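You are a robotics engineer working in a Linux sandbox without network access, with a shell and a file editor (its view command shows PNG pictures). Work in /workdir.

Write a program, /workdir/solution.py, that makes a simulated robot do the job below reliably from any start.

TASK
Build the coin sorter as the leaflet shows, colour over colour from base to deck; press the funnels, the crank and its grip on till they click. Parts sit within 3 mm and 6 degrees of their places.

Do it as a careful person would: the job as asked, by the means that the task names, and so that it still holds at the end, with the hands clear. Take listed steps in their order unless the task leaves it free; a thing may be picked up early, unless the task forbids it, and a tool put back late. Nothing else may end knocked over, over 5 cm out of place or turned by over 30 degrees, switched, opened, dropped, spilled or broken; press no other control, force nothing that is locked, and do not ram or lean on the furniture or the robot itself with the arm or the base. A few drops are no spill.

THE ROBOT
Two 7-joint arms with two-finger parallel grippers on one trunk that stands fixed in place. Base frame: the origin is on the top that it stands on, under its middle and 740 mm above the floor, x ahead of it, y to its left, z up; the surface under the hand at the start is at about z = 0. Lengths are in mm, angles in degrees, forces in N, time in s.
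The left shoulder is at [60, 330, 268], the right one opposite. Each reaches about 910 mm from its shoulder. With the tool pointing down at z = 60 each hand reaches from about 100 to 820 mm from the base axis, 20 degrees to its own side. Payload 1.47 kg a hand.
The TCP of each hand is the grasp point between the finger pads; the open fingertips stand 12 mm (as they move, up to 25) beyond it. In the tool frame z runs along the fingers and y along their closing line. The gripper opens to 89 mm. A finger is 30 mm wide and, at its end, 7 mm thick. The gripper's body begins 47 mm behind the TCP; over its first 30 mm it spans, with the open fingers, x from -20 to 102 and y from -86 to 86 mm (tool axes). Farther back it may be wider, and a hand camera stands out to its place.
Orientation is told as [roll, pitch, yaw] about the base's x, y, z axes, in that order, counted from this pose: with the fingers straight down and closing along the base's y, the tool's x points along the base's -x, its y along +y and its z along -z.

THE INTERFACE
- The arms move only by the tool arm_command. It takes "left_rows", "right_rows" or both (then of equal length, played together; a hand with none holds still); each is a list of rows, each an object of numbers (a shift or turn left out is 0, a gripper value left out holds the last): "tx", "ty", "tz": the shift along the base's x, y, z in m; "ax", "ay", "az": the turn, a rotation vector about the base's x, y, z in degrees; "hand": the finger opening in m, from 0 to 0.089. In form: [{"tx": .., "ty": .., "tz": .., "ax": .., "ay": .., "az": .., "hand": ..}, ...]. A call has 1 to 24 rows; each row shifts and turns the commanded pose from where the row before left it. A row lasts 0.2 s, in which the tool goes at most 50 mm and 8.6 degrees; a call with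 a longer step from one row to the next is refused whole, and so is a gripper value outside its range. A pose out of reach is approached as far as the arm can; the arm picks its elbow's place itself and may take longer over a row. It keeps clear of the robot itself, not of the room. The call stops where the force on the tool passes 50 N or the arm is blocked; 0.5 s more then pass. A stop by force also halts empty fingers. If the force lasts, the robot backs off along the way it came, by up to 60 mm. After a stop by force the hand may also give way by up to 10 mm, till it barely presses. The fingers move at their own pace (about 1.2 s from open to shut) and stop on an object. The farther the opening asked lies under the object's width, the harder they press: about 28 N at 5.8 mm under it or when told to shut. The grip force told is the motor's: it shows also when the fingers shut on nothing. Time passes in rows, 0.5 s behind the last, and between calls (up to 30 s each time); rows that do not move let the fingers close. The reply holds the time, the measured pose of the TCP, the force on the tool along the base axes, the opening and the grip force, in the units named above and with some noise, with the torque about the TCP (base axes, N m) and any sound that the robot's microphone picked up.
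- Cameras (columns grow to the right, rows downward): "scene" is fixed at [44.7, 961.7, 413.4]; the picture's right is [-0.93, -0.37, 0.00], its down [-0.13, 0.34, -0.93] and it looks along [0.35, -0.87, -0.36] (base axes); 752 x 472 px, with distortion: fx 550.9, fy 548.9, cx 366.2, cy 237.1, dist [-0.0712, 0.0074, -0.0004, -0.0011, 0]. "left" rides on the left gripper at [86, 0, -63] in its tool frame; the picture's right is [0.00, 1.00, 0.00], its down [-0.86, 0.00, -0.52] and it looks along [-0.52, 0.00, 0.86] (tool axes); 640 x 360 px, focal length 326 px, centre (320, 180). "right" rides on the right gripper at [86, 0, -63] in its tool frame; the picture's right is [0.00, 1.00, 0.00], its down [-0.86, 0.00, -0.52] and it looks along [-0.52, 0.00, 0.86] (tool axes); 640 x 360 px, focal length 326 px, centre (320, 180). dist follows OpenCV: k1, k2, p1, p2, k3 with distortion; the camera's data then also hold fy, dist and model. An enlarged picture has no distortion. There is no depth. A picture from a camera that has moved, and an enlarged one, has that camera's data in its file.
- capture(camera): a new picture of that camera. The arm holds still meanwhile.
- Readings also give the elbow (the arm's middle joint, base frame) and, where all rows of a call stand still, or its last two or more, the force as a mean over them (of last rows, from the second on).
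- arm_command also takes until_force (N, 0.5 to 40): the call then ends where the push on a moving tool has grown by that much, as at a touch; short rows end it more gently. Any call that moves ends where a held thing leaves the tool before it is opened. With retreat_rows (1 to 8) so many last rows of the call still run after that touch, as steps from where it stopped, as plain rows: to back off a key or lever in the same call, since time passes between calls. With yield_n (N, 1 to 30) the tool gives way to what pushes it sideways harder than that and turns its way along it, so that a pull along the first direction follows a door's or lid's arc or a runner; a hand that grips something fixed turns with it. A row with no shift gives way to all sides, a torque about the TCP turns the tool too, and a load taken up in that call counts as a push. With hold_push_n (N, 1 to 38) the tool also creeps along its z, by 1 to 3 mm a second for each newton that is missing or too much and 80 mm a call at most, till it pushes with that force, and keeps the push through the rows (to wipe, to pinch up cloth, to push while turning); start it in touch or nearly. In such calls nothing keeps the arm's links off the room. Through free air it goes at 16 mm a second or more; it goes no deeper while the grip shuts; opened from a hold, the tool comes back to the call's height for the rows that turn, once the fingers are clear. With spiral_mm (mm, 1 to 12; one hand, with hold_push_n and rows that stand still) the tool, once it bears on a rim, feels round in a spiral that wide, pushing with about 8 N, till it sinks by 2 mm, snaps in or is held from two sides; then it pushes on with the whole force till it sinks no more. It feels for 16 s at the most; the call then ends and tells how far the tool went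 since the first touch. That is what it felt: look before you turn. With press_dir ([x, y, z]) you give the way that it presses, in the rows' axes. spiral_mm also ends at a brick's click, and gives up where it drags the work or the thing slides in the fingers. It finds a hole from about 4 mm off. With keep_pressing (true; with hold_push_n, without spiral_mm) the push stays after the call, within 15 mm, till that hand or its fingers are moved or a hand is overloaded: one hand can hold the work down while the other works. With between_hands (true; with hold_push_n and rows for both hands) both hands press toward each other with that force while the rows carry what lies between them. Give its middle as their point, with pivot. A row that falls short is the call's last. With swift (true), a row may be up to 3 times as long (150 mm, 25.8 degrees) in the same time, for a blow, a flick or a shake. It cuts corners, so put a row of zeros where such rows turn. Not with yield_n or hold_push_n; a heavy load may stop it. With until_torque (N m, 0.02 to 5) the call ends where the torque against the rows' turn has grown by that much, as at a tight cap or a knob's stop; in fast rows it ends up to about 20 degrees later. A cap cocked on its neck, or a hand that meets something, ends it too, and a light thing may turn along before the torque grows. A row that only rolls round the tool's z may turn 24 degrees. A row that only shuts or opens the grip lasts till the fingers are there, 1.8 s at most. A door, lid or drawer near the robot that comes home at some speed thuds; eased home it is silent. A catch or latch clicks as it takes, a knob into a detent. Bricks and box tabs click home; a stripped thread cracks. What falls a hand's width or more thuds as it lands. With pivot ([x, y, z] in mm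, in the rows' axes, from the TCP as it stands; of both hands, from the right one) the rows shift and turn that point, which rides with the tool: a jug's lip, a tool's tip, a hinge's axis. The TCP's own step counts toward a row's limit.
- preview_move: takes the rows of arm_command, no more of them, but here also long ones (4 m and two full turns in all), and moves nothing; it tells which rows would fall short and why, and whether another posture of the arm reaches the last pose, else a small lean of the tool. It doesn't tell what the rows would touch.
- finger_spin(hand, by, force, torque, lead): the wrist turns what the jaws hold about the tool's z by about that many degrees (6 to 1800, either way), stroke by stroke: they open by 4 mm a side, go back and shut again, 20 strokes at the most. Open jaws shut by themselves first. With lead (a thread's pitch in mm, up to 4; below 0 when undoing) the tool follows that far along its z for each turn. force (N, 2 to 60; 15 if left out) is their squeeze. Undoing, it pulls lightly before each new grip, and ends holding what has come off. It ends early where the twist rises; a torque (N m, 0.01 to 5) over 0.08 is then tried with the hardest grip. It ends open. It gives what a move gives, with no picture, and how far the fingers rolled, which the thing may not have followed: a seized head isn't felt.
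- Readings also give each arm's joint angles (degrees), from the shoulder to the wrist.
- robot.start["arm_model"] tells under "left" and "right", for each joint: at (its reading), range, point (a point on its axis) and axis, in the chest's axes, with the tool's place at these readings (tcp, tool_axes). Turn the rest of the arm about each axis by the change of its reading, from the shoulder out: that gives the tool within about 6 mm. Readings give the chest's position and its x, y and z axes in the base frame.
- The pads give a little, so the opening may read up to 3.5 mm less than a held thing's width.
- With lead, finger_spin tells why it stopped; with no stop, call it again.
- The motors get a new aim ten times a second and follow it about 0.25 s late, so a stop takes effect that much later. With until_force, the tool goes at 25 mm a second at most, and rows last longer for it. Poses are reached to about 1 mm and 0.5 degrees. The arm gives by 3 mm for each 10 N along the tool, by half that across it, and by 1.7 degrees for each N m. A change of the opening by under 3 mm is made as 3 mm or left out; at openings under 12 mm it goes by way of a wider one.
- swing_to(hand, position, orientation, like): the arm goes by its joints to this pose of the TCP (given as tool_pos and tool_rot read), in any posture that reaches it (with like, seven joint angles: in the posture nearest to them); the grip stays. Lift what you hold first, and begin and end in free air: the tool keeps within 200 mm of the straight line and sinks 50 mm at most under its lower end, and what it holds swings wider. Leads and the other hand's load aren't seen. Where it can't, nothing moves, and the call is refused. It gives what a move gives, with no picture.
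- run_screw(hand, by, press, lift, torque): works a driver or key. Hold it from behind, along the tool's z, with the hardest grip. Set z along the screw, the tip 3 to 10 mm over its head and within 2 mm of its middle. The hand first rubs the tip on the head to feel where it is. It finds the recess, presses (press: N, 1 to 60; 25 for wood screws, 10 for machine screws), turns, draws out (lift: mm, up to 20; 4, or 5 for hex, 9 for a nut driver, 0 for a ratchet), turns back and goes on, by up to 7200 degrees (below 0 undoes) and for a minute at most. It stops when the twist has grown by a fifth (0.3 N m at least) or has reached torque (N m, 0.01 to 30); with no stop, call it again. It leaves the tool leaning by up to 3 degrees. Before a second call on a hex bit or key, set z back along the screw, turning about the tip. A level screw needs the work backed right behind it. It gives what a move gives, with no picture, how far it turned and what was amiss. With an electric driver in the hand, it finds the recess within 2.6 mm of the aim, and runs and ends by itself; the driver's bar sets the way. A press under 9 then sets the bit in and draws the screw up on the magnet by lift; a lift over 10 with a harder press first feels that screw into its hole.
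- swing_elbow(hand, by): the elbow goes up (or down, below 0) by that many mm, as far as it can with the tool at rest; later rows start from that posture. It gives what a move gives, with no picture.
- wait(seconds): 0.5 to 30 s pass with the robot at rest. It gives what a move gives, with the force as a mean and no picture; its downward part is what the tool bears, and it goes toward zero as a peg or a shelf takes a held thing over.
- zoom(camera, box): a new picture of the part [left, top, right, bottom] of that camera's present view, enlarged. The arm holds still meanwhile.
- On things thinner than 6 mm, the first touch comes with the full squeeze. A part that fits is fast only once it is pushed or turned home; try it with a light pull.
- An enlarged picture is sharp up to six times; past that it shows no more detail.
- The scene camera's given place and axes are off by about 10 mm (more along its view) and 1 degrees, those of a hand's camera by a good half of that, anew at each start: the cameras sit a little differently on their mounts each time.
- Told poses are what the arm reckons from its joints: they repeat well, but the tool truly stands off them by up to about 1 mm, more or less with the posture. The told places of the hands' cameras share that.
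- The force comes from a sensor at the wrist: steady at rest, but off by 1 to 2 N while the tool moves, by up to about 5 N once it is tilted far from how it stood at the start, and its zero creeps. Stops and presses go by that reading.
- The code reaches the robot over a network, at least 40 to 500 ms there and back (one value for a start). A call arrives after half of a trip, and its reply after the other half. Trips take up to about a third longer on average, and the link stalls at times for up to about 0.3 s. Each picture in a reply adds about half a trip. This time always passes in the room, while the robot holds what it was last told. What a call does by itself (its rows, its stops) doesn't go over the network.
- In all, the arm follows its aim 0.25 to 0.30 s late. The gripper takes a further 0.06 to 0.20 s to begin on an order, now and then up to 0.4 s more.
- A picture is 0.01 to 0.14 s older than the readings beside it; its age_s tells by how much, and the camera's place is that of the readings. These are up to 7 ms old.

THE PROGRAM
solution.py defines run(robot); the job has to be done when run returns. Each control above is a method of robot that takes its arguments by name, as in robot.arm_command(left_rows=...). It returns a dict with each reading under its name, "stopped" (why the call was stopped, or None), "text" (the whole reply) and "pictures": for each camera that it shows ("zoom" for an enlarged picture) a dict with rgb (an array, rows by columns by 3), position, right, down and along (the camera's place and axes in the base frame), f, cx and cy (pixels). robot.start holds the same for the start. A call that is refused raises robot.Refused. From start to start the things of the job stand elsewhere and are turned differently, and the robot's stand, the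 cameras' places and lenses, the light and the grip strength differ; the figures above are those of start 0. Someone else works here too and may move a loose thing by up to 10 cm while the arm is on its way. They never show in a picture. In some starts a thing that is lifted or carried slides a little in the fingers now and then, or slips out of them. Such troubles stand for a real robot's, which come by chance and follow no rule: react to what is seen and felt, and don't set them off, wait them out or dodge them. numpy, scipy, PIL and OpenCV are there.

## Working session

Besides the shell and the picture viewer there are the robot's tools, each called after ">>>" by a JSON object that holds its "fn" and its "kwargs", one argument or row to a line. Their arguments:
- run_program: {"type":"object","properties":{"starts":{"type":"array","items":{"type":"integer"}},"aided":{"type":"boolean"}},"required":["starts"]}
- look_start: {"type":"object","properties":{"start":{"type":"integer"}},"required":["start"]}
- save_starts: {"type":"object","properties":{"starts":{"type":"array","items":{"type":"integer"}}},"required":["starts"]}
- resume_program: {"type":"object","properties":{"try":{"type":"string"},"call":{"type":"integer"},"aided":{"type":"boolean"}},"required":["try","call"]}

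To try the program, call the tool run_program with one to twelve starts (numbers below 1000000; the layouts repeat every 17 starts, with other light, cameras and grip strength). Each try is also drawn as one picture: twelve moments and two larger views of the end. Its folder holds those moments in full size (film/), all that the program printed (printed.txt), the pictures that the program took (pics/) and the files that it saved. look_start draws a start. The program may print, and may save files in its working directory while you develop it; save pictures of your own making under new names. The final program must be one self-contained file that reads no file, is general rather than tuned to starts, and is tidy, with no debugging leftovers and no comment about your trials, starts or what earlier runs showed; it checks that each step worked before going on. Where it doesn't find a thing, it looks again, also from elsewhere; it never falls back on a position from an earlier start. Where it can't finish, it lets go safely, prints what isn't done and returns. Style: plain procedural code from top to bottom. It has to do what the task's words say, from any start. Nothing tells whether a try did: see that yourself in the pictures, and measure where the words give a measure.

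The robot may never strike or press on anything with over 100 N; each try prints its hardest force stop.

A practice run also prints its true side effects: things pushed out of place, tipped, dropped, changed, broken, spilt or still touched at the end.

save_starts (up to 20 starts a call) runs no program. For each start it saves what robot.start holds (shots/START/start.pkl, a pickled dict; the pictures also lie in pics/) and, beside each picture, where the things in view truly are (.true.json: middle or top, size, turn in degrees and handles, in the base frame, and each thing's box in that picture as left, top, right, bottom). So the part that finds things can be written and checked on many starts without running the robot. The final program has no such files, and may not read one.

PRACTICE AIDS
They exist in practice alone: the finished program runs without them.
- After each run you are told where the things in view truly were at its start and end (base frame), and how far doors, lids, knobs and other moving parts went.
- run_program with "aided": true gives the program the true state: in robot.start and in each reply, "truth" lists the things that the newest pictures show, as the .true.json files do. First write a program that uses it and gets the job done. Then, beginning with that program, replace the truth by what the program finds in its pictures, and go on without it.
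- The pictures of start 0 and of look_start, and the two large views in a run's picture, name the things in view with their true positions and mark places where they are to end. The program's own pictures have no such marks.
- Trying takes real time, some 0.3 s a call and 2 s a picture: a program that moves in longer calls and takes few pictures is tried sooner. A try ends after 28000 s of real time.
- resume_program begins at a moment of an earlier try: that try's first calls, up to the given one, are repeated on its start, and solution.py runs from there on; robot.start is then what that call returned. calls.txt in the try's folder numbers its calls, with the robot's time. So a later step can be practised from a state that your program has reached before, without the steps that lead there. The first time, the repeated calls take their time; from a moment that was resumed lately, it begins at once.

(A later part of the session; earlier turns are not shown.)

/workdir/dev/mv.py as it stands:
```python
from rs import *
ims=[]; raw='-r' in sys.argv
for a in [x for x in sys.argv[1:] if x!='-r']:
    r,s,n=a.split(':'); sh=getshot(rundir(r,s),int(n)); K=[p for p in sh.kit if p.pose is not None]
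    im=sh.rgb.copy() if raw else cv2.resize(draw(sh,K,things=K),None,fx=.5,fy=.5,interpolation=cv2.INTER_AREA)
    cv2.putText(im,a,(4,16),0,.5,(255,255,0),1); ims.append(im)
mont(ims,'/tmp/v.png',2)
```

>>> {"fn": "run_program", "kwargs": {
  "starts": [358,359,361,362,364,365,367,368,369,370,372,373]
}}

```text
start 358: the program ran to its end; ended at 1261 s after 827 calls; force stops 0; side effects: none; picture: runs/028_start358/film.png
truly, at the start (base frame, mm): sorter base middle [286.0, 31.0, 11.0], turned -169.0 degrees; dime sorting tube middle [355.0, -145.0, 40.0], turned -9.0 degrees; cent sorting tube middle [462.0, -158.0, 32.0], turned -5.0 degrees; nickel sorting tube middle [335.0, -334.0, 40.0], turned -90.0 degrees; quarter sorting tube middle [324.0, -228.0, 40.0], turned -24.0 degrees; sorter pillar middle [407.0, -136.0, 64.0], turned -90.0 degrees; sorter pillar middle [407.0, -202.0, 64.0], turned -90.0 degrees; sorter pillar middle [407.0, -268.0, 64.0], turned -90.0 degrees; sorter pillar middle [407.0, -334.0, 64.0], turned -90.0 degrees; sorting deck middle [430.0, 385.0, 37.0], turned -90.0 degrees; hopper ring middle [268.0, 243.0, 26.0], turned -90.0 degrees; star wheel middle [201.0, 380.0, 36.0], turned -5.0 degrees; dime funnel middle [263.0, -202.0, 21.0], turned -90.0 degrees; cent funnel middle [172.0, -228.0, 13.0], turned -63.0 degrees; nickel funnel middle [213.0, -132.0, 18.0], turned -115.0 degrees; quarter funnel middle [247.0, -300.0, 21.0], turned -170.0 degrees
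truly, at the end (base frame, mm): sorter base middle [286.0, 31.0, 11.0], turned -169.0 degrees; nickel sorting tube middle [262.0, -5.0, 41.0], turned -59.0 degrees; quarter sorting tube middle [321.0, 7.0, 41.0], turned -7.0 degrees; sorter pillar middle [343.0, 116.0, 64.0], turned -49.0 degrees; sorter pillar middle [200.0, 87.0, 64.0], turned -43.0 degrees; sorter pillar middle [229.0, -56.0, 64.0], turned -59.0 degrees; sorter pillar middle [372.0, -27.0, 64.0], turned -28.0 degrees; sorting deck middle [287.0, 30.0, 124.0], turned -168.0 degrees; hopper ring middle [288.0, 30.0, 131.0], turned 42.0 degrees; star wheel middle [286.0, 30.0, 141.0], turned -78.0 degrees; dime funnel middle [309.0, 66.0, 78.0], turned -40.0 degrees; cent funnel middle [250.0, 54.0, 78.0], turned 56.0 degrees; nickel funnel middle [263.0, -5.0, 78.0], turned 149.0 degrees; quarter funnel middle [321.0, 7.0, 78.0], turned 28.0 degrees; sorter crank middle [265.0, 25.0, 168.0], turned -168.0 degrees; crank grip middle [243.0, 20.0, 184.0], turned 72.0 degrees
The coin sorter is built.

start 359: the program ran to its end; ended at 1293 s after 890 calls; force stops 0; side effects: none; picture: runs/028_start359/film.png
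truly, at the start (base frame, mm): sorter base middle [343.0, 145.0, 11.0], turned -82.0 degrees; dime sorting tube middle [360.0, -184.0, 40.0], turned 79.0 degrees; cent sorting tube middle [464.0, -60.0, 32.0], turned 69.0 degrees; nickel sorting tube middle [335.0, -234.0, 40.0], turned -90.0 degrees; quarter sorting tube middle [355.0, -60.0, 40.0], turned -23.0 degrees; sorter pillar middle [407.0, -36.0, 64.0], turned -90.0 degrees; sorter pillar middle [407.0, -102.0, 64.0], turned -90.0 degrees; sorter pillar middle [407.0, -168.0, 64.0], turned -90.0 degrees; sorter pillar middle [407.0, -234.0, 64.0], turned -90.0 degrees; sorting deck middle [430.0, 485.0, 37.0], turned -90.0 degrees; hopper ring middle [251.0, 362.0, 26.0], turned -8.0 degrees; star wheel middle [260.0, 510.0, 36.0], turned -90.0 degrees; dime funnel middle [464.0, -232.0, 13.0], turned 17.0 degrees; cent funnel middle [270.0, -171.0, 21.0], turned -148.0 degrees; nickel funnel middle [287.0, -8.0, 21.0], turned 60.0 degrees; quarter funnel middle [141.0, -192.0, 13.0], turned 37.0 degrees
truly, at the end (base frame, mm): sorter base middle [343.0, 145.0, 11.0], turned -82.0 degrees; dime sorting tube middle [310.0, 171.0, 41.0], turned 126.0 degrees; cent sorting tube middle [318.0, 112.0, 41.0], turned 101.0 degrees; nickel sorting tube middle [377.0, 119.0, 41.0], turned -51.0 degrees; quarter sorting tube middle [369.0, 179.0, 41.0], turned 20.0 degrees; sorter pillar middle [261.0, 207.0, 64.0], turned -49.0 degrees; sorter pillar middle [281.0, 63.0, 64.0], turned -97.0 degrees; sorter pillar middle [426.0, 83.0, 64.0], turned -63.0 degrees; sorter pillar middle [406.0, 227.0, 64.0], turned -46.0 degrees; sorting deck middle [344.0, 145.0, 124.0], turned -82.0 degrees; hopper ring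 middle [345.0, 145.0, 131.0], turned 35.0 degrees; star wheel middle [344.0, 144.0, 141.0], turned -171.0 degrees; dime funnel middle [310.0, 171.0, 78.0], turned 60.0 degrees; cent funnel middle [318.0, 112.0, 78.0], turned -172.0 degrees; nickel funnel middle [377.0, 119.0, 78.0], turned 105.0 degrees; quarter funnel middle [369.0, 179.0, 78.0], turned -117.0 degrees
The coin sorter is built.

start 361: the program ran to its end; ended at 1457 s after 965 calls; force stops 0; side effects: none; picture: runs/028_start361/film.png
truly, at the start (base frame, mm): sorter base middle [286.0, 139.0, 11.0], turned -98.0 degrees; dime sorting tube middle [337.0, -227.0, 40.0], turned 51.0 degrees; cent sorting tube middle [343.0, -7.0, 40.0], turned 11.0 degrees; nickel sorting tube middle [267.0, -49.0, 40.0], turned -155.0 degrees; quarter sorting tube middle [488.0, -147.0, 16.0], turned 86.0 degrees; sorter pillar middle [407.0, -36.0, 64.0], turned -90.0 degrees; sorter pillar middle [407.0, -102.0, 64.0], turned -90.0 degrees; sorter pillar middle [407.0, -168.0, 64.0], turned -90.0 degrees; sorter pillar middle [407.0, -234.0, 64.0], turned -90.0 degrees; sorting deck middle [430.0, 485.0, 37.0], turned -90.0 degrees; hopper ring middle [259.0, 351.0, 26.0], turned 173.0 degrees; star wheel middle [260.0, 510.0, 36.0], turned -90.0 degrees; dime funnel middle [263.0, -102.0, 21.0], turned -90.0 degrees; cent funnel middle [269.0, -187.0, 21.0], turned -10.0 degrees; nickel funnel middle [350.0, -99.0, 21.0], turned -55.0 degrees; quarter funnel middle [137.0, -221.0, 13.0], turned 48.0 degrees
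truly, at the end (base frame, mm): sorter base middle [286.0, 139.0, 11.0], turned -98.0 degrees; dime sorting tube middle [261.0, 172.0, 41.0], turned 99.0 degrees; cent sorting tube middle [253.0, 113.0, 41.0], turned 36.0 degrees; nickel sorting tube middle [312.0, 104.0, 41.0], turned -149.0 degrees; quarter sorting tube middle [320.0, 164.0, 41.0], turned 19.0 degrees; sorter pillar middle [223.0, 221.0, 64.0], turned 84.0 degrees; sorter pillar middle [204.0, 76.0, 64.0], turned -83.0 degrees; sorter pillar middle [349.0, 56.0, 64.0], turned -80.0 degrees; sorter pillar middle [368.0, 201.0, 64.0], turned -47.0 degrees; sorting deck middle [286.0, 138.0, 124.0], turned -98.0 degrees; hopper ring middle [285.0, 139.0, 131.0], turned -128.0 degrees; star wheel middle [286.0, 137.0, 141.0], turned 174.0 degrees; dime funnel middle [261.0, 172.0, 78.0], turned -51.0 degrees; cent funnel middle [253.0, 113.0, 78.0], turned -13.0 degrees; nickel funnel middle [312.0, 104.0, 78.0], turned -53.0 degrees; quarter funnel middle [320.0, 164.0, 78.0], turned 58.0 degrees
Setback: the grip does not lie as it did.
Setback: the orange tube cannot be reached.
Setback: the left hand was stopped on its way.
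The coin sorter is built.

start 362: the program ran to its end; ended at 1363 s after 922 calls; force stops 0; side effects: none; picture: runs/028_start362/film.png
truly, at the start (base frame, mm): sorter base middle [381.0, 35.0, 11.0], turned 106.0 degrees; dime sorting tube middle [495.0, -104.0, 13.0], turned 93.0 degrees; cent sorting tube middle [461.0, -214.0, 32.0], turned 146.0 degrees; nickel sorting tube middle [350.0, -265.0, 40.0], turned 110.0 degrees; quarter sorting tube middle [337.0, -204.0, 40.0], turned -91.0 degrees; sorter pillar middle [410.0, -139.0, 64.0], turned -91.0 degrees; sorter pillar middle [409.0, -205.0, 64.0], turned -91.0 degrees; sorter pillar middle [407.0, -271.0, 64.0], turned -91.0 degrees; sorter pillar middle [406.0, -337.0, 64.0], turned -91.0 degrees; sorting deck middle [424.0, 384.0, 37.0], turned -91.0 degrees; hopper ring middle [260.0, 243.0, 26.0], turned -91.0 degrees; star wheel middle [218.0, 438.0, 36.0], turned -30.0 degrees; dime funnel middle [346.0, -133.0, 21.0], turned 72.0 degrees; nickel funnel middle [236.0, -138.0, 21.0], turned 92.0 degrees; quarter funnel middle [251.0, -228.0, 21.0], turned -56.0 degrees; sorter crank middle [412.0, 248.0, 19.0], turned -95.0 degrees
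truly, at the end (base frame, mm): sorter base middle [381.0, 35.0, 11.0], turned 106.0 degrees; dime sorting tube middle [418.0, 15.0, 41.0], turned -73.0 degrees; cent sorting tube middle [402.0, 72.0, 41.0], turned 178.0 degrees; nickel sorting tube middle [344.0, 56.0, 41.0], turned 159.0 degrees; quarter sorting tube middle [360.0, -2.0, 41.0], turned -99.0 degrees; sorter pillar middle [472.0, -15.0, 64.0], turned -89.0 degrees; sorter pillar middle [431.0, 126.0, 64.0], turned -50.0 degrees; sorter pillar middle [291.0, 85.0, 64.0], turned 30.0 degrees; sorter pillar middle [332.0, -55.0, 64.0], turned -55.0 degrees; sorting deck middle [382.0, 35.0, 124.0], turned 106.0 degrees; hopper ring middle [381.0, 35.0, 131.0], turned 69.0 degrees; star wheel middle [382.0, 35.0, 141.0], turned 16.0 degrees; dime funnel middle [418.0, 15.0, 78.0], turned 122.0 degrees; cent funnel middle [402.0, 72.0, 78.0], turned 107.0 degrees; nickel funnel middle [344.0, 56.0, 78.0], turned 178.0 degrees; quarter funnel middle [360.0, -2.0, 78.0], turned 130.0 degrees
Setback: the green tube cannot be reached.
The coin sorter is built.

start 364: the program ran to its end; ended at 1724 s after 956 calls; force stops 0; side effects: none; picture: runs/028_start364/film.png
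truly, at the start (base frame, mm): sorter base middle [423.0, 30.0, 11.0], turned 4.0 degrees; dime sorting tube middle [483.0, -303.0, 13.0], turned 86.0 degrees; cent sorting tube middle [503.0, -203.0, 13.0], turned 87.0 degrees; nickel sorting tube middle [335.0, -334.0, 40.0], turned -90.0 degrees; quarter sorting tube middle [334.0, -170.0, 40.0], turned -67.0 degrees; sorter pillar middle [407.0, -136.0, 64.0], turned -90.0 degrees; sorter pillar middle [407.0, -202.0, 64.0], turned -90.0 degrees; sorter pillar middle [407.0, -268.0, 64.0], turned -90.0 degrees; sorter pillar middle [407.0, -334.0, 64.0], turned -90.0 degrees; sorting deck middle [430.0, 385.0, 37.0], turned -90.0 degrees; hopper ring middle [268.0, 243.0, 26.0], turned -90.0 degrees; star wheel middle [260.0, 410.0, 36.0], turned -90.0 degrees; dime funnel middle [319.0, -263.0, 21.0], turned -4.0 degrees; cent funnel middle [282.0, -337.0, 21.0], turned 4.0 degrees; nickel funnel middle [275.0, -110.0, 21.0], turned -3.0 degrees; quarter funnel middle [177.0, -327.0, 13.0], turned -112.0 degrees
truly, at the end (base frame, mm): sorter base middle [423.0, 30.0, 11.0], turned 4.0 degrees; dime sorting tube middle [395.0, -2.0, 41.0], turned 56.0 degrees; cent sorting tube middle [455.0, 2.0, 41.0], turned -177.0 degrees; quarter sorting tube middle [391.0, 58.0, 41.0], turned -29.0 degrees; sorter pillar middle [356.0, -48.0, 64.0], turned -87.0 degrees; sorter pillar middle [501.0, -38.0, 64.0], turned -67.0 degrees; sorter pillar middle [491.0, 108.0, 64.0], turned -50.0 degrees; sorter pillar middle [345.0, 98.0, 64.0], turned -22.0 degrees; sorting deck middle [424.0, 29.0, 124.0], turned 4.0 degrees; hopper ring middle [424.0, 30.0, 131.0], turned 52.0 degrees; star wheel middle [424.0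, 29.0, 141.0], turned 93.0 degrees; dime funnel middle [395.0, -2.0, 78.0], turned 30.0 degrees; cent funnel middle [455.0, 2.0, 78.0], turned 112.0 degrees; nickel funnel middle [451.0, 62.0, 78.0], turned -11.0 degrees; quarter funnel middle [391.0, 58.0, 78.0], turned 9.0 degrees; sorter crank middle [446.0, 31.0, 168.0], turned 3.0 degrees
Setback: the left hand was stopped on its way.
Setback: the green tube cannot be reached.
Setback: the red tube cannot be reached.
The coin sorter is built.

start 365: the program ran to its end; ended at 1386 s after 798 calls; force stops 0; side effects: none; picture: runs/028_start365/film.png
truly, at the start (base frame, mm): sorter base middle [299.0, 146.0, 11.0], turned 99.0 degrees; dime sorting tube middle [343.0, -37.0, 40.0], turned 29.0 degrees; cent sorting tube middle [461.0, -12.0, 32.0], turned -147.0 degrees; nickel sorting tube middle [335.0, -234.0, 40.0], turned -90.0 degrees; quarter sorting tube middle [335.0, -102.0, 40.0], turned -90.0 degrees; sorter pillar middle [407.0, -36.0, 64.0], turned -90.0 degrees; sorter pillar middle [407.0, -102.0, 64.0], turned -90.0 degrees; sorter pillar middle [407.0, -168.0, 64.0], turned -90.0 degrees; sorter pillar middle [407.0, -234.0, 64.0], turned -90.0 degrees; sorting deck middle [430.0, 485.0, 37.0], turned -90.0 degrees; hopper ring middle [268.0, 343.0, 26.0], turned -90.0 degrees; star wheel middle [214.0, 531.0, 36.0], turned 115.0 degrees; dime funnel middle [263.0, -102.0, 21.0], turned -90.0 degrees; cent funnel middle [264.0, -181.0, 21.0], turned 151.0 degrees; nickel funnel middle [243.0, -3.0, 21.0], turned 4.0 degrees; quarter funnel middle [148.0, -153.0, 13.0], turned 137.0 degrees
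truly, at the end (base frame, mm): sorter base middle [299.0, 146.0, 11.0], turned 99.0 degrees; dime sorting tube middle [333.0, 121.0, 41.0], turned 41.0 degrees; cent sorting tube middle [324.0, 180.0, 41.0], turned -118.0 degrees; nickel sorting tube middle [265.0, 172.0, 41.0], turned -63.0 degrees; quarter sorting tube middle [274.0, 112.0, 41.0], turned -56.0 degrees; sorter pillar middle [383.0, 85.0, 64.0], turned -77.0 degrees; sorter pillar middle [216.0, 208.0, 64.0], turned -6.0 degrees; sorter pillar middle [361.0, 230.0, 64.0], turned -63.0 degrees; sorter pillar middle [238.0, 63.0, 64.0], turned -51.0 degrees; sorting deck middle [300.0, 146.0, 124.0], turned 99.0 degrees; hopper ring middle [300.0, 147.0, 131.0], turned -44.0 degrees; star wheel middle [300.0, 147.0, 141.0], turned 9.0 degrees; dime funnel middle [333.0, 121.0, 78.0], turned -64.0 degrees; cent funnel middle [324.0, 180.0, 78.0], turned -156.0 degrees; nickel funnel middle [265.0, 172.0, 78.0], turned -22.0 degrees; quarter funnel middle [274.0, 112.0, 78.0], turned -176.0 degrees
Setback: the left hand was stopped on its way.
Setback: the crank does not lie as it did.
Setback: the crank cannot be reached.
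Setback: the crank cannot be reached.
Setback: the crank cannot be reached.
Setback: the crank cannot be reached.
Setback: the crank cannot be reached.
Setback: the crank cannot be reached.
Stopped: the crank could not be put in.
Not done: the crank is not in place; the grip is not in place.

start 367: the program ran to its end; ended at 1432 s after 865 calls; force stops 0; side effects: none; picture: runs/028_start367/film.png
truly, at the start (base frame, mm): sorter base middle [285.0, 136.0, 11.0], turned 83.0 degrees; dime sorting tube middle [335.0, -168.0, 40.0], turned -90.0 degrees; cent sorting tube middle [459.0, -127.0, 32.0], turned -149.0 degrees; nickel sorting tube middle [493.0, -209.0, 14.0], turned 86.0 degrees; quarter sorting tube middle [315.0, -114.0, 40.0], turned -96.0 degrees; sorter pillar middle [407.0, -36.0, 64.0], turned -90.0 degrees; sorter pillar middle [407.0, -102.0, 64.0], turned -90.0 degrees; sorter pillar middle [407.0, -168.0, 64.0], turned -90.0 degrees; sorter pillar middle [407.0, -234.0, 64.0], turned -90.0 degrees; sorting deck middle [430.0, 485.0, 37.0], turned -90.0 degrees; hopper ring middle [261.0, 370.0, 26.0], turned 88.0 degrees; star wheel middle [260.0, 510.0, 36.0], turned -90.0 degrees; dime funnel middle [263.0, -102.0, 21.0], turned -90.0 degrees; cent funnel middle [82.0, -185.0, 13.0], turned -178.0 degrees; nickel funnel middle [240.0, -31.0, 21.0], turned -157.0 degrees; quarter funnel middle [240.0, -221.0, 21.0], turned 79.0 degrees
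truly, at the end (base frame, mm): sorter base middle [285.0, 136.0, 11.0], turned 83.0 degrees; dime sorting tube middle [312.0, 102.0, 41.0], turned -76.0 degrees; nickel sorting tube middle [259.0, 170.0, 41.0], turned -70.0 degrees; quarter sorting tube middle [252.0, 110.0, 41.0], turned -76.0 degrees; sorter pillar middle [349.0, 55.0, 64.0], turned -67.0 degrees; sorter pillar middle [367.0, 199.0, 64.0], turned -47.0 degrees; sorter pillar middle [222.0, 217.0, 64.0], turned -32.0 degrees; sorter pillar middle [204.0, 72.0, 64.0], turned -32.0 degrees; sorting deck middle [286.0, 135.0, 124.0], turned 83.0 degrees; hopper ring middle [287.0, 135.0, 131.0], turned 151.0 degrees; star wheel middle [286.0, 135.0, 141.0], turned 175.0 degrees; dime funnel middle [312.0, 102.0, 78.0], turned -58.0 degrees; cent funnel middle [319.0, 162.0, 78.0], turned 65.0 degrees; nickel funnel middle [259.0, 170.0, 78.0], turned -102.0 degrees; quarter funnel middle [252.0, 110.0, 78.0], turned 146.0 degrees; sorter crank middle [287.0, 157.0, 168.0], turned 86.0 degrees
Setback: the left hand was stopped on its way.
Setback: the blue tube cannot be reached.
The coin sorter is built.

start 368: the program ran to its end; ended at 1462 s after 922 calls; force stops 0; side effects: none; picture: runs/028_start368/film.png
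truly, at the start (base frame, mm): sorter base middle [372.0, 144.0, 11.0], turned -82.0 degrees; dime sorting tube middle [314.0, -126.0, 40.0], turned 90.0 degrees; cent sorting tube middle [464.0, -215.0, 32.0], turned 75.0 degrees; nickel sorting tube middle [335.0, -234.0, 40.0], turned -90.0 degrees; quarter sorting tube middle [485.0, -58.0, 15.0], turned -92.0 degrees; sorter pillar middle [407.0, -36.0, 64.0], turned -90.0 degrees; sorter pillar middle [407.0, -102.0, 64.0], turned -90.0 degrees; sorter pillar middle [407.0, -168.0, 64.0], turned -90.0 degrees; sorter pillar middle [407.0, -234.0, 64.0], turned -90.0 degrees; sorting deck middle [430.0, 485.0, 37.0], turned -90.0 degrees; hopper ring middle [227.0, 371.0, 26.0], turned 91.0 degrees; star wheel middle [260.0, 510.0, 36.0], turned -90.0 degrees; dime funnel middle [263.0, -102.0, 21.0], turned -90.0 degrees; cent funnel middle [154.0, -215.0, 13.0], turned 72.0 degrees; nickel funnel middle [310.0, -10.0, 21.0], turned -104.0 degrees; quarter funnel middle [244.0, -168.0, 21.0], turned -120.0 degrees
truly, at the end (base frame, mm): sorter base middle [372.0, 144.0, 11.0], turned -82.0 degrees; quarter sorting tube middle [397.0, 178.0, 41.0], turned 159.0 degrees; sorter pillar middle [290.0, 206.0, 64.0], turned -65.0 degrees; sorter pillar middle [434.0, 226.0, 64.0], turned -46.0 degrees; sorter pillar middle [310.0, 62.0, 64.0], turned -80.0 degrees; sorter pillar middle [454.0, 82.0, 64.0], turned -61.0 degrees; sorting deck middle [373.0, 143.0, 124.0], turned -82.0 degrees; hopper ring middle [373.0, 143.0, 131.0], turned 179.0 degrees; star wheel middle [373.0, 143.0, 141.0], turned -173.0 degrees; dime funnel middle [338.0, 170.0, 78.0], turned -52.0 degrees; cent funnel middle [346.0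, 111.0, 78.0], turned -27.0 degrees; nickel funnel middle [406.0, 118.0, 78.0], turned -61.0 degrees; quarter funnel middle [397.0, 178.0, 78.0], turned -85.0 degrees; sorter crank middle [375.0, 121.0, 168.0], turned -83.0 degrees; crank grip middle [378.0, 99.0, 184.0], turned 67.0 degrees; hopper parts board middle [360.0, 425.0, 10.0], turned -90.0 degrees
Setback: the orange tube cannot be reached.
The coin sorter is built.

start 369: the program ran to its end; ended at 1855 s after 964 calls; force stops 0; side effects: none; picture: runs/028_start369/film.png
truly, at the start (base frame, mm): sorter base middle [356.0, 126.0, 11.0], turned -93.0 degrees; dime sorting tube middle [315.0, -138.0, 40.0], turned 153.0 degrees; cent sorting tube middle [462.0, -191.0, 32.0], turned 36.0 degrees; nickel sorting tube middle [492.0, -269.0, 32.0], turned 19.0 degrees; quarter sorting tube middle [330.0, -55.0, 40.0], turned -173.0 degrees; sorter pillar middle [407.0, -36.0, 64.0], turned -90.0 degrees; sorter pillar middle [407.0, -102.0, 64.0], turned -90.0 degrees; sorter pillar middle [407.0, -168.0, 64.0], turned -90.0 degrees; sorter pillar middle [407.0, -234.0, 64.0], turned -90.0 degrees; sorting deck middle [419.0, 489.0, 37.0], turned -86.0 degrees; hopper ring middle [242.0, 313.0, 26.0], turned -89.0 degrees; star wheel middle [203.0, 452.0, 36.0], turned -84.0 degrees; dime funnel middle [263.0, -102.0, 21.0], turned -90.0 degrees; cent funnel middle [129.0, -145.0, 13.0], turned -165.0 degrees; nickel funnel middle [240.0, -40.0, 21.0], turned 172.0 degrees; quarter funnel middle [274.0, -203.0, 21.0], turned -80.0 degrees
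truly, at the end (base frame, mm): sorter base middle [356.0, 126.0, 11.0], turned -93.0 degrees; dime sorting tube middle [328.0, 158.0, 41.0], turned -180.0 degrees; cent sorting tube middle [325.0, 98.0, 41.0], turned 57.0 degrees; nickel sorting tube middle [384.0, 94.0, 41.0], turned 18.0 degrees; quarter sorting tube middle [388.0, 154.0, 41.0], turned -171.0 degrees; sorter pillar middle [280.0, 57.0, 64.0], turned -87.0 degrees; sorter pillar middle [288.0, 203.0, 64.0], turned -78.0 degrees; sorter pillar middle [425.0, 49.0, 64.0], turned -75.0 degrees; sorter pillar middle [433.0, 195.0, 64.0], turned -63.0 degrees; sorting deck middle [357.0, 126.0, 124.0], turned -93.0 degrees; hopper ring middle [358.0, 125.0, 131.0], turned -51.0 degrees; star wheel middle [358.0, 126.0, 141.0], turned 177.0 degrees; dime funnel middle [328.0, 158.0, 78.0], turned -50.0 degrees; cent funnel middle [325.0, 98.0, 78.0], turned -100.0 degrees; nickel funnel middle [384.0, 94.0, 78.0], turned -179.0 degrees; quarter funnel middle [388.0, 154.0, 78.0], turned -95.0 degrees
Setback: the grip does not lie as it did.
Setback: the left arm was stopped on its way.
Setback: the left arm was stopped on its way.
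The coin sorter is built.

start 370: the program ran to its end; ended at 1508 s after 919 calls; force stops 0; side effects: none; picture: runs/028_start370/film.png
truly, at the start (base frame, mm): sorter base middle [290.0, 94.0, 11.0], turned -99.0 degrees; dime sorting tube middle [438.0, -233.0, 13.0], turned -92.0 degrees; cent sorting tube middle [222.0, -137.0, 40.0], turned 156.0 degrees; nickel sorting tube middle [310.0, -280.0, 40.0], turned -70.0 degrees; quarter sorting tube middle [414.0, -104.0, 32.0], turned 164.0 degrees; sorter pillar middle [357.0, -86.0, 64.0], turned -90.0 degrees; sorter pillar middle [357.0, -152.0, 64.0], turned -90.0 degrees; sorter pillar middle [357.0, -218.0, 64.0], turned -90.0 degrees; sorter pillar middle [357.0, -284.0, 64.0], turned -90.0 degrees; sorting deck middle [380.0, 435.0, 37.0], turned -90.0 degrees; hopper ring middle [218.0, 293.0, 26.0], turned -90.0 degrees; star wheel middle [190.0, 464.0, 36.0], turned 66.0 degrees; dime funnel middle [276.0, -196.0, 21.0], turned 111.0 degrees; cent funnel middle [62.0, -235.0, 13.0], turned 80.0 degrees; nickel funnel middle [160.0, -86.0, 17.0], turned 110.0 degrees; quarter funnel middle [229.0, -280.0, 21.0], turned -19.0 degrees
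truly, at the end (base frame, mm): sorter base middle [291.0, 94.0, 11.0], turned -99.0 degrees; dime sorting tube middle [265.0, 128.0, 41.0], turned -29.0 degrees; cent sorting tube middle [256.0, 69.0, 41.0], turned -153.0 degrees; nickel sorting tube middle [315.0, 59.0, 41.0], turned 21.0 degrees; quarter sorting tube middle [325.0, 118.0, 41.0], turned -158.0 degrees; sorter pillar middle [351.0, 10.0, 64.0], turned -80.0 degrees; sorter pillar middle [207.0, 33.0, 64.0], turned -51.0 degrees; sorter pillar middle [374.0, 154.0, 64.0], turned -33.0 degrees; sorter pillar middle [230.0, 177.0, 64.0], turned -24.0 degrees; sorting deck middle [291.0, 94.0, 124.0], turned -99.0 degrees; hopper ring middle [292.0, 93.0, 131.0], turned -31.0 degrees; star wheel middle [291.0, 93.0, 141.0], turned 81.0 degrees; dime funnel middle [265.0, 128.0, 78.0], turned -176.0 degrees; cent funnel middle [256.0, 69.0, 78.0], turned -21.0 degrees; nickel funnel middle [315.0, 59.0, 78.0], turned 128.0 degrees; quarter funnel middle [325.0, 118.0, 78.0], turned 13.0 degrees
Setback: the right arm was stopped on its way.
Setback: the orange funnel does not lie as it did.
The coin sorter is built.

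start 372: the program ran to its end; ended at 1405 s after 869 calls; force stops 0; side effects: none; picture: runs/028_start372/film.png
truly, at the start (base frame, mm): sorter base middle [351.0, 134.0, 11.0], turned -180.0 degrees; dime sorting tube middle [365.0, -209.0, 40.0], turned -23.0 degrees; cent sorting tube middle [460.0, -5.0, 32.0], turned 79.0 degrees; nickel sorting tube middle [206.0, -104.0, 32.0], turned -178.0 degrees; quarter sorting tube middle [464.0, -158.0, 32.0], turned 20.0 degrees; sorter pillar middle [407.0, -36.0, 64.0], turned -90.0 degrees; sorter pillar middle [407.0, -102.0, 64.0], turned -90.0 degrees; sorter pillar middle [407.0, -168.0, 64.0], turned -90.0 degrees; sorter pillar middle [407.0, -234.0, 64.0], turned -90.0 degrees; sorting deck middle [430.0, 485.0, 37.0], turned -90.0 degrees; hopper ring middle [268.0, 343.0, 26.0], turned -90.0 degrees; star wheel middle [218.0, 536.0, 36.0], turned -179.0 degrees; dime funnel middle [333.0, -19.0, 21.0], turned -149.0 degrees; cent funnel middle [145.0, -134.0, 13.0], turned 66.0 degrees; nickel funnel middle [462.0, -78.0, 17.0], turned 131.0 degrees; quarter funnel middle [217.0, -251.0, 19.0], turned -156.0 degrees
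truly, at the end (base frame, mm): sorter base middle [351.0, 134.0, 11.0], turned -180.0 degrees; quarter sorting tube middle [381.0, 103.0, 41.0], turned 60.0 degrees; sorter pillar middle [278.0, 206.0, 64.0], turned -45.0 degrees; sorter pillar middle [279.0, 60.0, 64.0], turned -55.0 degrees; sorter pillar middle [424.0, 207.0, 64.0], turned -56.0 degrees; sorter pillar middle [425.0, 61.0, 64.0], turned -45.0 degrees; sorting deck middle [352.0, 133.0, 124.0], turned -180.0 degrees; hopper ring middle [353.0, 134.0, 131.0], turned -19.0 degrees; star wheel middle [353.0, 133.0, 141.0], turned 90.0 degrees; dime funnel middle [381.0, 164.0, 78.0], turned -127.0 degrees; cent funnel middle [322.0, 163.0, 78.0], turned -79.0 degrees; nickel funnel middle [322.0, 103.0, 78.0], turned -166.0 degrees; quarter funnel middle [381.0, 103.0, 78.0], turned 114.0 degrees; sorter crank middle [331.0, 133.0, 168.0], turned 180.0 degrees; crank grip middle [309.0, 134.0, 184.0], turned -161.0 degrees; hopper parts board middle [360.0, 425.0, 10.0], turned -90.0 degrees
Setback: the right hand was stopped on its way.
Setback: the right arm has no clear way.
The coin sorter is built.

start 373: the program ran to its end; ended at 1112 s after 691 calls; force stops 0; side effects: none; picture: runs/028_start373/film.png
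truly, at the start (base frame, mm): sorter base middle [416.0, 115.0, 11.0], turned -94.0 degrees; dime sorting tube middle [361.0, -175.0, 40.0], turned -91.0 degrees; cent sorting tube middle [353.0, -53.0, 40.0], turned -74.0 degrees; nickel sorting tube middle [335.0, -234.0, 40.0], turned -90.0 degrees; quarter sorting tube middle [323.0, -116.0, 40.0], turned 106.0 degrees; sorter pillar middle [407.0, -36.0, 64.0], turned -90.0 degrees; sorter pillar middle [407.0, -102.0, 64.0], turned -90.0 degrees; sorter pillar middle [407.0, -168.0, 64.0], turned -90.0 degrees; sorter pillar middle [407.0, -234.0, 64.0], turned -90.0 degrees; sorting deck middle [425.0, 485.0, 37.0], turned -90.0 degrees; hopper ring middle [264.0, 342.0, 26.0], turned -90.0 degrees; star wheel middle [255.0, 508.0, 36.0], turned -90.0 degrees; dime funnel middle [263.0, -102.0, 21.0], turned -90.0 degrees; cent funnel middle [249.0, -195.0, 21.0], turned -110.0 degrees; nickel funnel middle [261.0, -7.0, 21.0], turned 157.0 degrees; quarter funnel middle [133.0, -140.0, 13.0], turned 132.0 degrees
truly, at the end (base frame, mm): sorter base middle [416.0, 115.0, 11.0], turned -94.0 degrees; dime sorting tube middle [388.0, 148.0, 41.0], turned 44.0 degrees; cent sorting tube middle [384.0, 88.0, 41.0], turned -25.0 degrees; nickel sorting tube middle [444.0, 83.0, 41.0], turned -50.0 degrees; quarter sorting tube middle [448.0, 143.0, 41.0], turned 136.0 degrees; sorter pillar middle [349.0, 194.0, 64.0], turned -65.0 degrees; sorter pillar middle [483.0, 37.0, 64.0], turned -58.0 degrees; sorter pillar middle [338.0, 48.0, 64.0], turned -118.0 degrees; sorter pillar middle [516.0, 36.0, 9.0], turned -16.0 degrees; sorting deck middle [425.0, 485.0, 37.0], turned -90.0 degrees; hopper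 ring middle [264.0, 342.0, 26.0], turned -90.0 degrees; star wheel middle [255.0, 508.0, 36.0], turned -90.0 degrees; dime funnel middle [388.0, 148.0, 78.0], turned -58.0 degrees; cent funnel middle [384.0, 88.0, 78.0], turned 86.0 degrees; nickel funnel middle [444.0, 83.0, 78.0], turned -158.0 degrees; quarter funnel middle [448.0, 143.0, 78.0], turned -81.0 degrees
Setback: the right arm was stopped on its way.
Setback: the right arm was stopped on its way.
Setback: the pillar cannot be reached.
Setback: the pillar cannot be reached.
Setback: the pillar cannot be reached.
Setback: the pillar cannot be reached.
Setback: the pillar cannot be reached.
Setback: the pillar cannot be reached.
Setback: the pillar cannot be reached.
Stopped: the pillar could not be put in.
Not done: the pillar is not in place; the deck is not in place; the hopper ring is not in place; the star wheel is not in place; the crank is not in place; the grip is not in place.
```

```bash
cd /workdir/runs; for s in 361 364 365 367 369 370 372 373; do echo "== $s"; grep -n -B3 "!!.*\(stopped on its way\|no clear way\)" 028_start$s/log.txt | cut -c1-260 | head -16; done
```

```text
== 361
393-1344.4 #883   push_home <[297.8 107.  180.7] z[-79 -61   5] a44.0> = 3.96 <[297.6 105.7 185.7] z[-79 -61   6] a45.6> 
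394-1345.5 #885   measure_load shot113 d [-1.6  0.1  1.4] [ -0.3 -23.6   0.2] share 0.81 fits 22 w 20.8
395-1347.5 #886      | arm_command stopped in row 5 (left hand): touch 
396:1347.5 #886  do_step grip !! the left hand was stopped on its way
== 364
41- 353.7 #183   follow grip shot35 = True q0.97 <[520.2 218.7  19.7] z[11 99  0] a-96.3> 
42- 360.9 #186   follow grip shot36 = True q0.84 <[520.6 218.4  19.1] z[11 99  0] a-96.1> 
43- 371.4 #192      | arm_command heard: thud / stopped in row 6 (left hand): the held thing left the tool thud
44: 371.4 #192  set_aside grip !! the left hand was stopped on its way
== 365
306-1218.7 #735   follow crank shot95 = True q0.85 <[384.  325.2   7.3] z[  0   0 100] a-0.2> 
307-1225.2 #738   follow crank shot96 = True q0.76 <[383.9 325.    7.2] z[  0   0 100] a0.0> 
308-1235.6 #744      | arm_command stopped in row 6 (left hand): the held thing left the tool 
309:1235.6 #744  do_step crank !! the left hand was stopped on its way
== 367
47- 357.8 #204   follow red tube shot40 = True q0.80 <[ 458.7 -126.3    0. ] z[  0   0 100] a177.9> 
48- 375.0 #214   carry left = <[318.5 162.6   9. ] z[  0   0 100] a-156.8> [ 35. -30.  -2. 150.  -1.  60.  57.] 
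49- 376.8 #215      | arm_command heard: thud / stopped in row 2 (left hand): the held thing left the tool thud
50: 376.8 #215  do_step red tube !! the left hand was stopped on its way
== 369
332-1505.7 #780   follow star wheel shot101 = True q0.86 <[203.6 451.8   8. ] z[  0   0 100] a5.9> 
333-1511.9 #783   follow star wheel shot102 = True q0.86 <[203.3 451.3   8.3] z[  0   0 100] a6.0> 
334-1525.8 #790       | swing_to heard: thud / stopped (left hand): the held thing left the tool thud
335:1527.3 #791   carry left !! the left arm was stopped on its way
336:1527.3 #791  do_step star wheel !! the left arm was stopped on its way
--
361-1621.9 #847   follow crank shot111 = True q0.88 <[429.9 336.5   7.6] z[  0   0 100] a-98.9> 
362-1629.0 #850   follow crank shot112 = True q0.85 <[429.8 336.7   7.7] z[  0   0 100] a-99.0> 
363-1643.6 #858       | swing_to heard: thud / stopped (left hand): the held thing left the tool thud
364:1645.0 #859   carry left !! the left arm was stopped on its way
365:1645.0 #859  do_step crank !! the left arm was stopped on its way
== 370
95- 565.3 #336   follow green funnel shot53 = True q0.86 <[ 275.7 -196.     9.1] z[  0   0 100] a98.7> 
96- 571.4 #339   follow green funnel shot54 = True q0.77 <[ 275.7 -196.3    9. ] z[  0   0 100] a98.7> 
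97- 584.4 #346       | swing_to heard: thud / stopped (right hand): the held thing left the tool thud
98: 585.7 #347   carry right !! the right arm was stopped on its way
99: 585.7 #347  do_step green funnel !! the right arm was stopped on its way
== 372
148- 593.9 #346   follow green funnel shot53 = True q0.85 <[333.5 -18.6   8.6] z[  0   0 100] a-155.7> 
149- 599.9 #349   follow green funnel shot54 = True q0.75 <[333.1 -18.6   8.8] z[  0   0 100] a-155.7> 
150- 610.2 #355      | arm_command heard: thud / stopped in row 6 (right hand): the held thing left the tool thud
151: 610.2 #355  do_step green funnel !! the right hand was stopped on its way
--
233- 938.5 #557   sits_right pillar (shot74) = True q0.86 off [-0.4 -0.   0.9] (1.01,0.01) 
234- 938.5 #557  > do_step pillar
235- 938.5 #557   plan_transfer pillar = plan right c51 tool <[407.  -36.  107.9] z[   0    0 -100] a30.2> q[-29.  -1.  69. 124.   1.  57.   9.]  [3s]
236: 947.5 #561  do_step pillar !! the right arm has no clear way
== 373
126- 504.5 #303   follow orange tube shot49 = True q0.83 <[ 321.9 -115.5    8.5] z[ -1   0 100] a-9.4> 
127- 508.8 #306   follow orange tube shot50 = True q0.74 <[ 322.1 -115.5    7.8] z[  0   0 100] a-9.4> 
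128- 520.0 #313       | swing_to heard: thud / stopped (right hand): the held thing left the tool thud
129: 521.2 #314   carry right !! the right arm was stopped on its way
130: 521.2 #314  do_step orange tube !! the right arm was stopped on its way
--
258- 998.5 #645   follow pillar shot83 = True q0.76 <[ 406.1 -233.4    7.6] z[  0   0 100] a82.8> 
259-1002.2 #648   follow pillar shot84 = True q0.85 <[ 406.  -233.4    7.9] z[  0   0 100] a82.8> 
260-1015.5 #656       | swing_to heard: thud / stopped (right hand): the held thing left the tool thud
261:1016.6 #657   carry right !! the right arm was stopped on its way
262:1016.6 #657  do_step pillar !! the right arm was stopped on its way
```

```bash
cd /workdir/runs; sed -n '308,345p' 028_start365/log.txt | cut -c1-200; echo; sed -n '262,290p' 028_start373/log.txt | cut -c1-200; ls 028_start365 028_start373 | grep -c shot
```

```text
1235.6 #744      | arm_command stopped in row 6 (left hand): the held thing left the tool 
1235.6 #744  do_step crank !! the left hand was stopped on its way
1235.6 #744  > withdraw left
1236.9 #745  > fell_into_place crank
1236.9 #745  fell_into_place crank = False  
1236.9 #745  > locate crank
1249.1 #753   check_loose_parts  = None ['crank'] 
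1249.1 #753   find crank 97-98 (0.72,<[399.  213.6   0.8] z[  0   0 100] a110.0>) [7s]
1249.1 #753   find crank 97-98 (0.72,<[399.  213.6   0.8] z[  0   0 100] a110.0>) [27s]
1249.1 #753   find crank 97-98 (0.30,<[300.1 229.9  29.5] z[-13  99   0] a-172.4>) [7s]
1249.1 #753   find crank 97-98 (0.31,<[375.5 155.4 123.5] z[-90  43   0] a-115.5>) [10s]
1290.3 #761   inspect crank = True shot100 q0.73 <[399.6 213.7  16.8] z[ -2  12 -99] a107.9> [3s]
1290.3 #761  locate crank = True  [55s]
1290.3 #761  > do_step crank
1290.3 #761   plan_transfer crank = None  
1290.3 #761   > set_aside crank
1290.3 #761    spare_places crank = ([ 460. -360.    0.],[ 360. -360.    0.],[ 300. -320.    0.],[ 160. -120.    0.],[140. 580.   0.],[140. 500.   0.])  
1290.3 #761   set_aside crank = False  
1290.3 #761   > nudge crank
1298.1 #765    follow crank shot101 = True q0.79 <[399.3 213.7  17.6] z[  1  11 -99] a108.4> 
1304.9 #768    follow crank shot102 = False q0.27 <[399.3 213.7  17.6] z[  1  11 -99] a108.4> 
1304.9 #768   nudge crank !! the crank does not lie as it did
1304.9 #768  do_step crank !! the crank does not lie as it did
1304.9 #768  > withdraw left
1311.0 #771  > fell_into_place crank
1311.0 #771  fell_into_place crank = False  
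1311.0 #771  > locate crank
1322.8 #779   check_loose_parts  = None ['crank'] 
1322.8 #779   find crank 103-104 (0.63,<[399.8 213.7   6.4] z[  0   0 100] a108.6>) [6s]
1322.8 #779   find crank 103-104 (0.65,<[398.7 214.6  14.8] z[  4  12 -99] a107.9>) [25s]
1322.8 #779   find crank 103-104 (0.60,<[385.6 257.2   7.2] z[ -3 -11  99] a-71.9>) [11s]
1322.8 #779   find crank 103-104 (0.27,<[347.2 119.7 131.5] z[ 79 -60 -13] a-127.6>) [14s]
1363.3 #787   inspect crank = True shot106 q0.66 <[399.4 215.1   1.5] z[  0 -11  99] a108.2> [3s]
1363.3 #787  locate crank = True  [61s]
1363.3 #787  > do_step crank
1363.3 #787   plan_transfer crank = None  
1363.3 #787   > set_aside crank
1363.3 #787    spare_places crank = ([ 460. -360.    0.],[ 360. -360.    0.],[ 300. -320.    0.],[ 160. -120.    0.],[140. 580.   0.],[140. 500.   0.])  

1016.6 #657  do_step pillar !! the right arm was stopped on its way
1016.6 #657  > withdraw right
1017.7 #658  > fell_into_place pillar
1017.7 #658  fell_into_place pillar = False  
1017.7 #658  > locate pillar
1031.2 #668   check_loose_parts  = None ['pillar'] 
1031.2 #668   find pillar 85-86 (0.20,<[514.8   0.9  -4.5] z[  0   0 100] a-0.3>) [1s]
1031.2 #668   find pillar 85-86 (0.43,<[504.7 -18.5   3.6] z[19 98 -2] a168.8>) [20s]
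1031.2 #668   find pillar 85-86 (0.39,<[504.6 -17.7  15.3] z[26 97  0] a164.9>) [18s]
1031.2 #668   find pillar 85-86 (0.00,None) [0s]
1079.1 #680   inspect pillar = True shot88 q0.57 <[499.8 -16.7   9. ] z[28 96  0] a-106.0> [9s]
1079.1 #680  locate pillar = True  [50s]
1079.1 #680  > do_step pillar
1079.1 #680   plan_transfer pillar = None  
1079.1 #680   > set_aside pillar
1079.1 #680    spare_places pillar = ([ 460. -360.    0.],[140. 120.   0.],[ 360. -360.    0.],[140. 120.   0.],[ 160. -180.    0.],[180.  60.   0.])  
1079.1 #680   set_aside pillar = False  
1079.1 #680   > nudge pillar
1079.1 #680   nudge pillar = False  
1079.1 #680  do_step pillar !! the pillar cannot be reached
1079.1 #680  > withdraw right
1089.7 #681  > do_step pillar
1089.7 #681   plan_transfer pillar = None  
1089.7 #681   > set_aside pillar
1089.7 #681    spare_places pillar = ([ 460. -360.    0.],[140. 120.   0.],[ 360. -360.    0.],[140. 120.   0.],[ 160. -180.    0.],[180.  60.   0.])  
1089.7 #681   set_aside pillar = False  
1089.7 #681   > nudge pillar
1089.7 #681   nudge pillar = False  
1089.7 #681  do_step pillar !! the pillar cannot be reached
194
```

```bash
cd /workdir/dev; OMP_NUM_THREADS=1 python mv.py 28:365:97 28:365:99 28:365:100 28:365:102 28:373:85 28:373:86 28:373:87 28:373:88
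```

```text
(no output)
```

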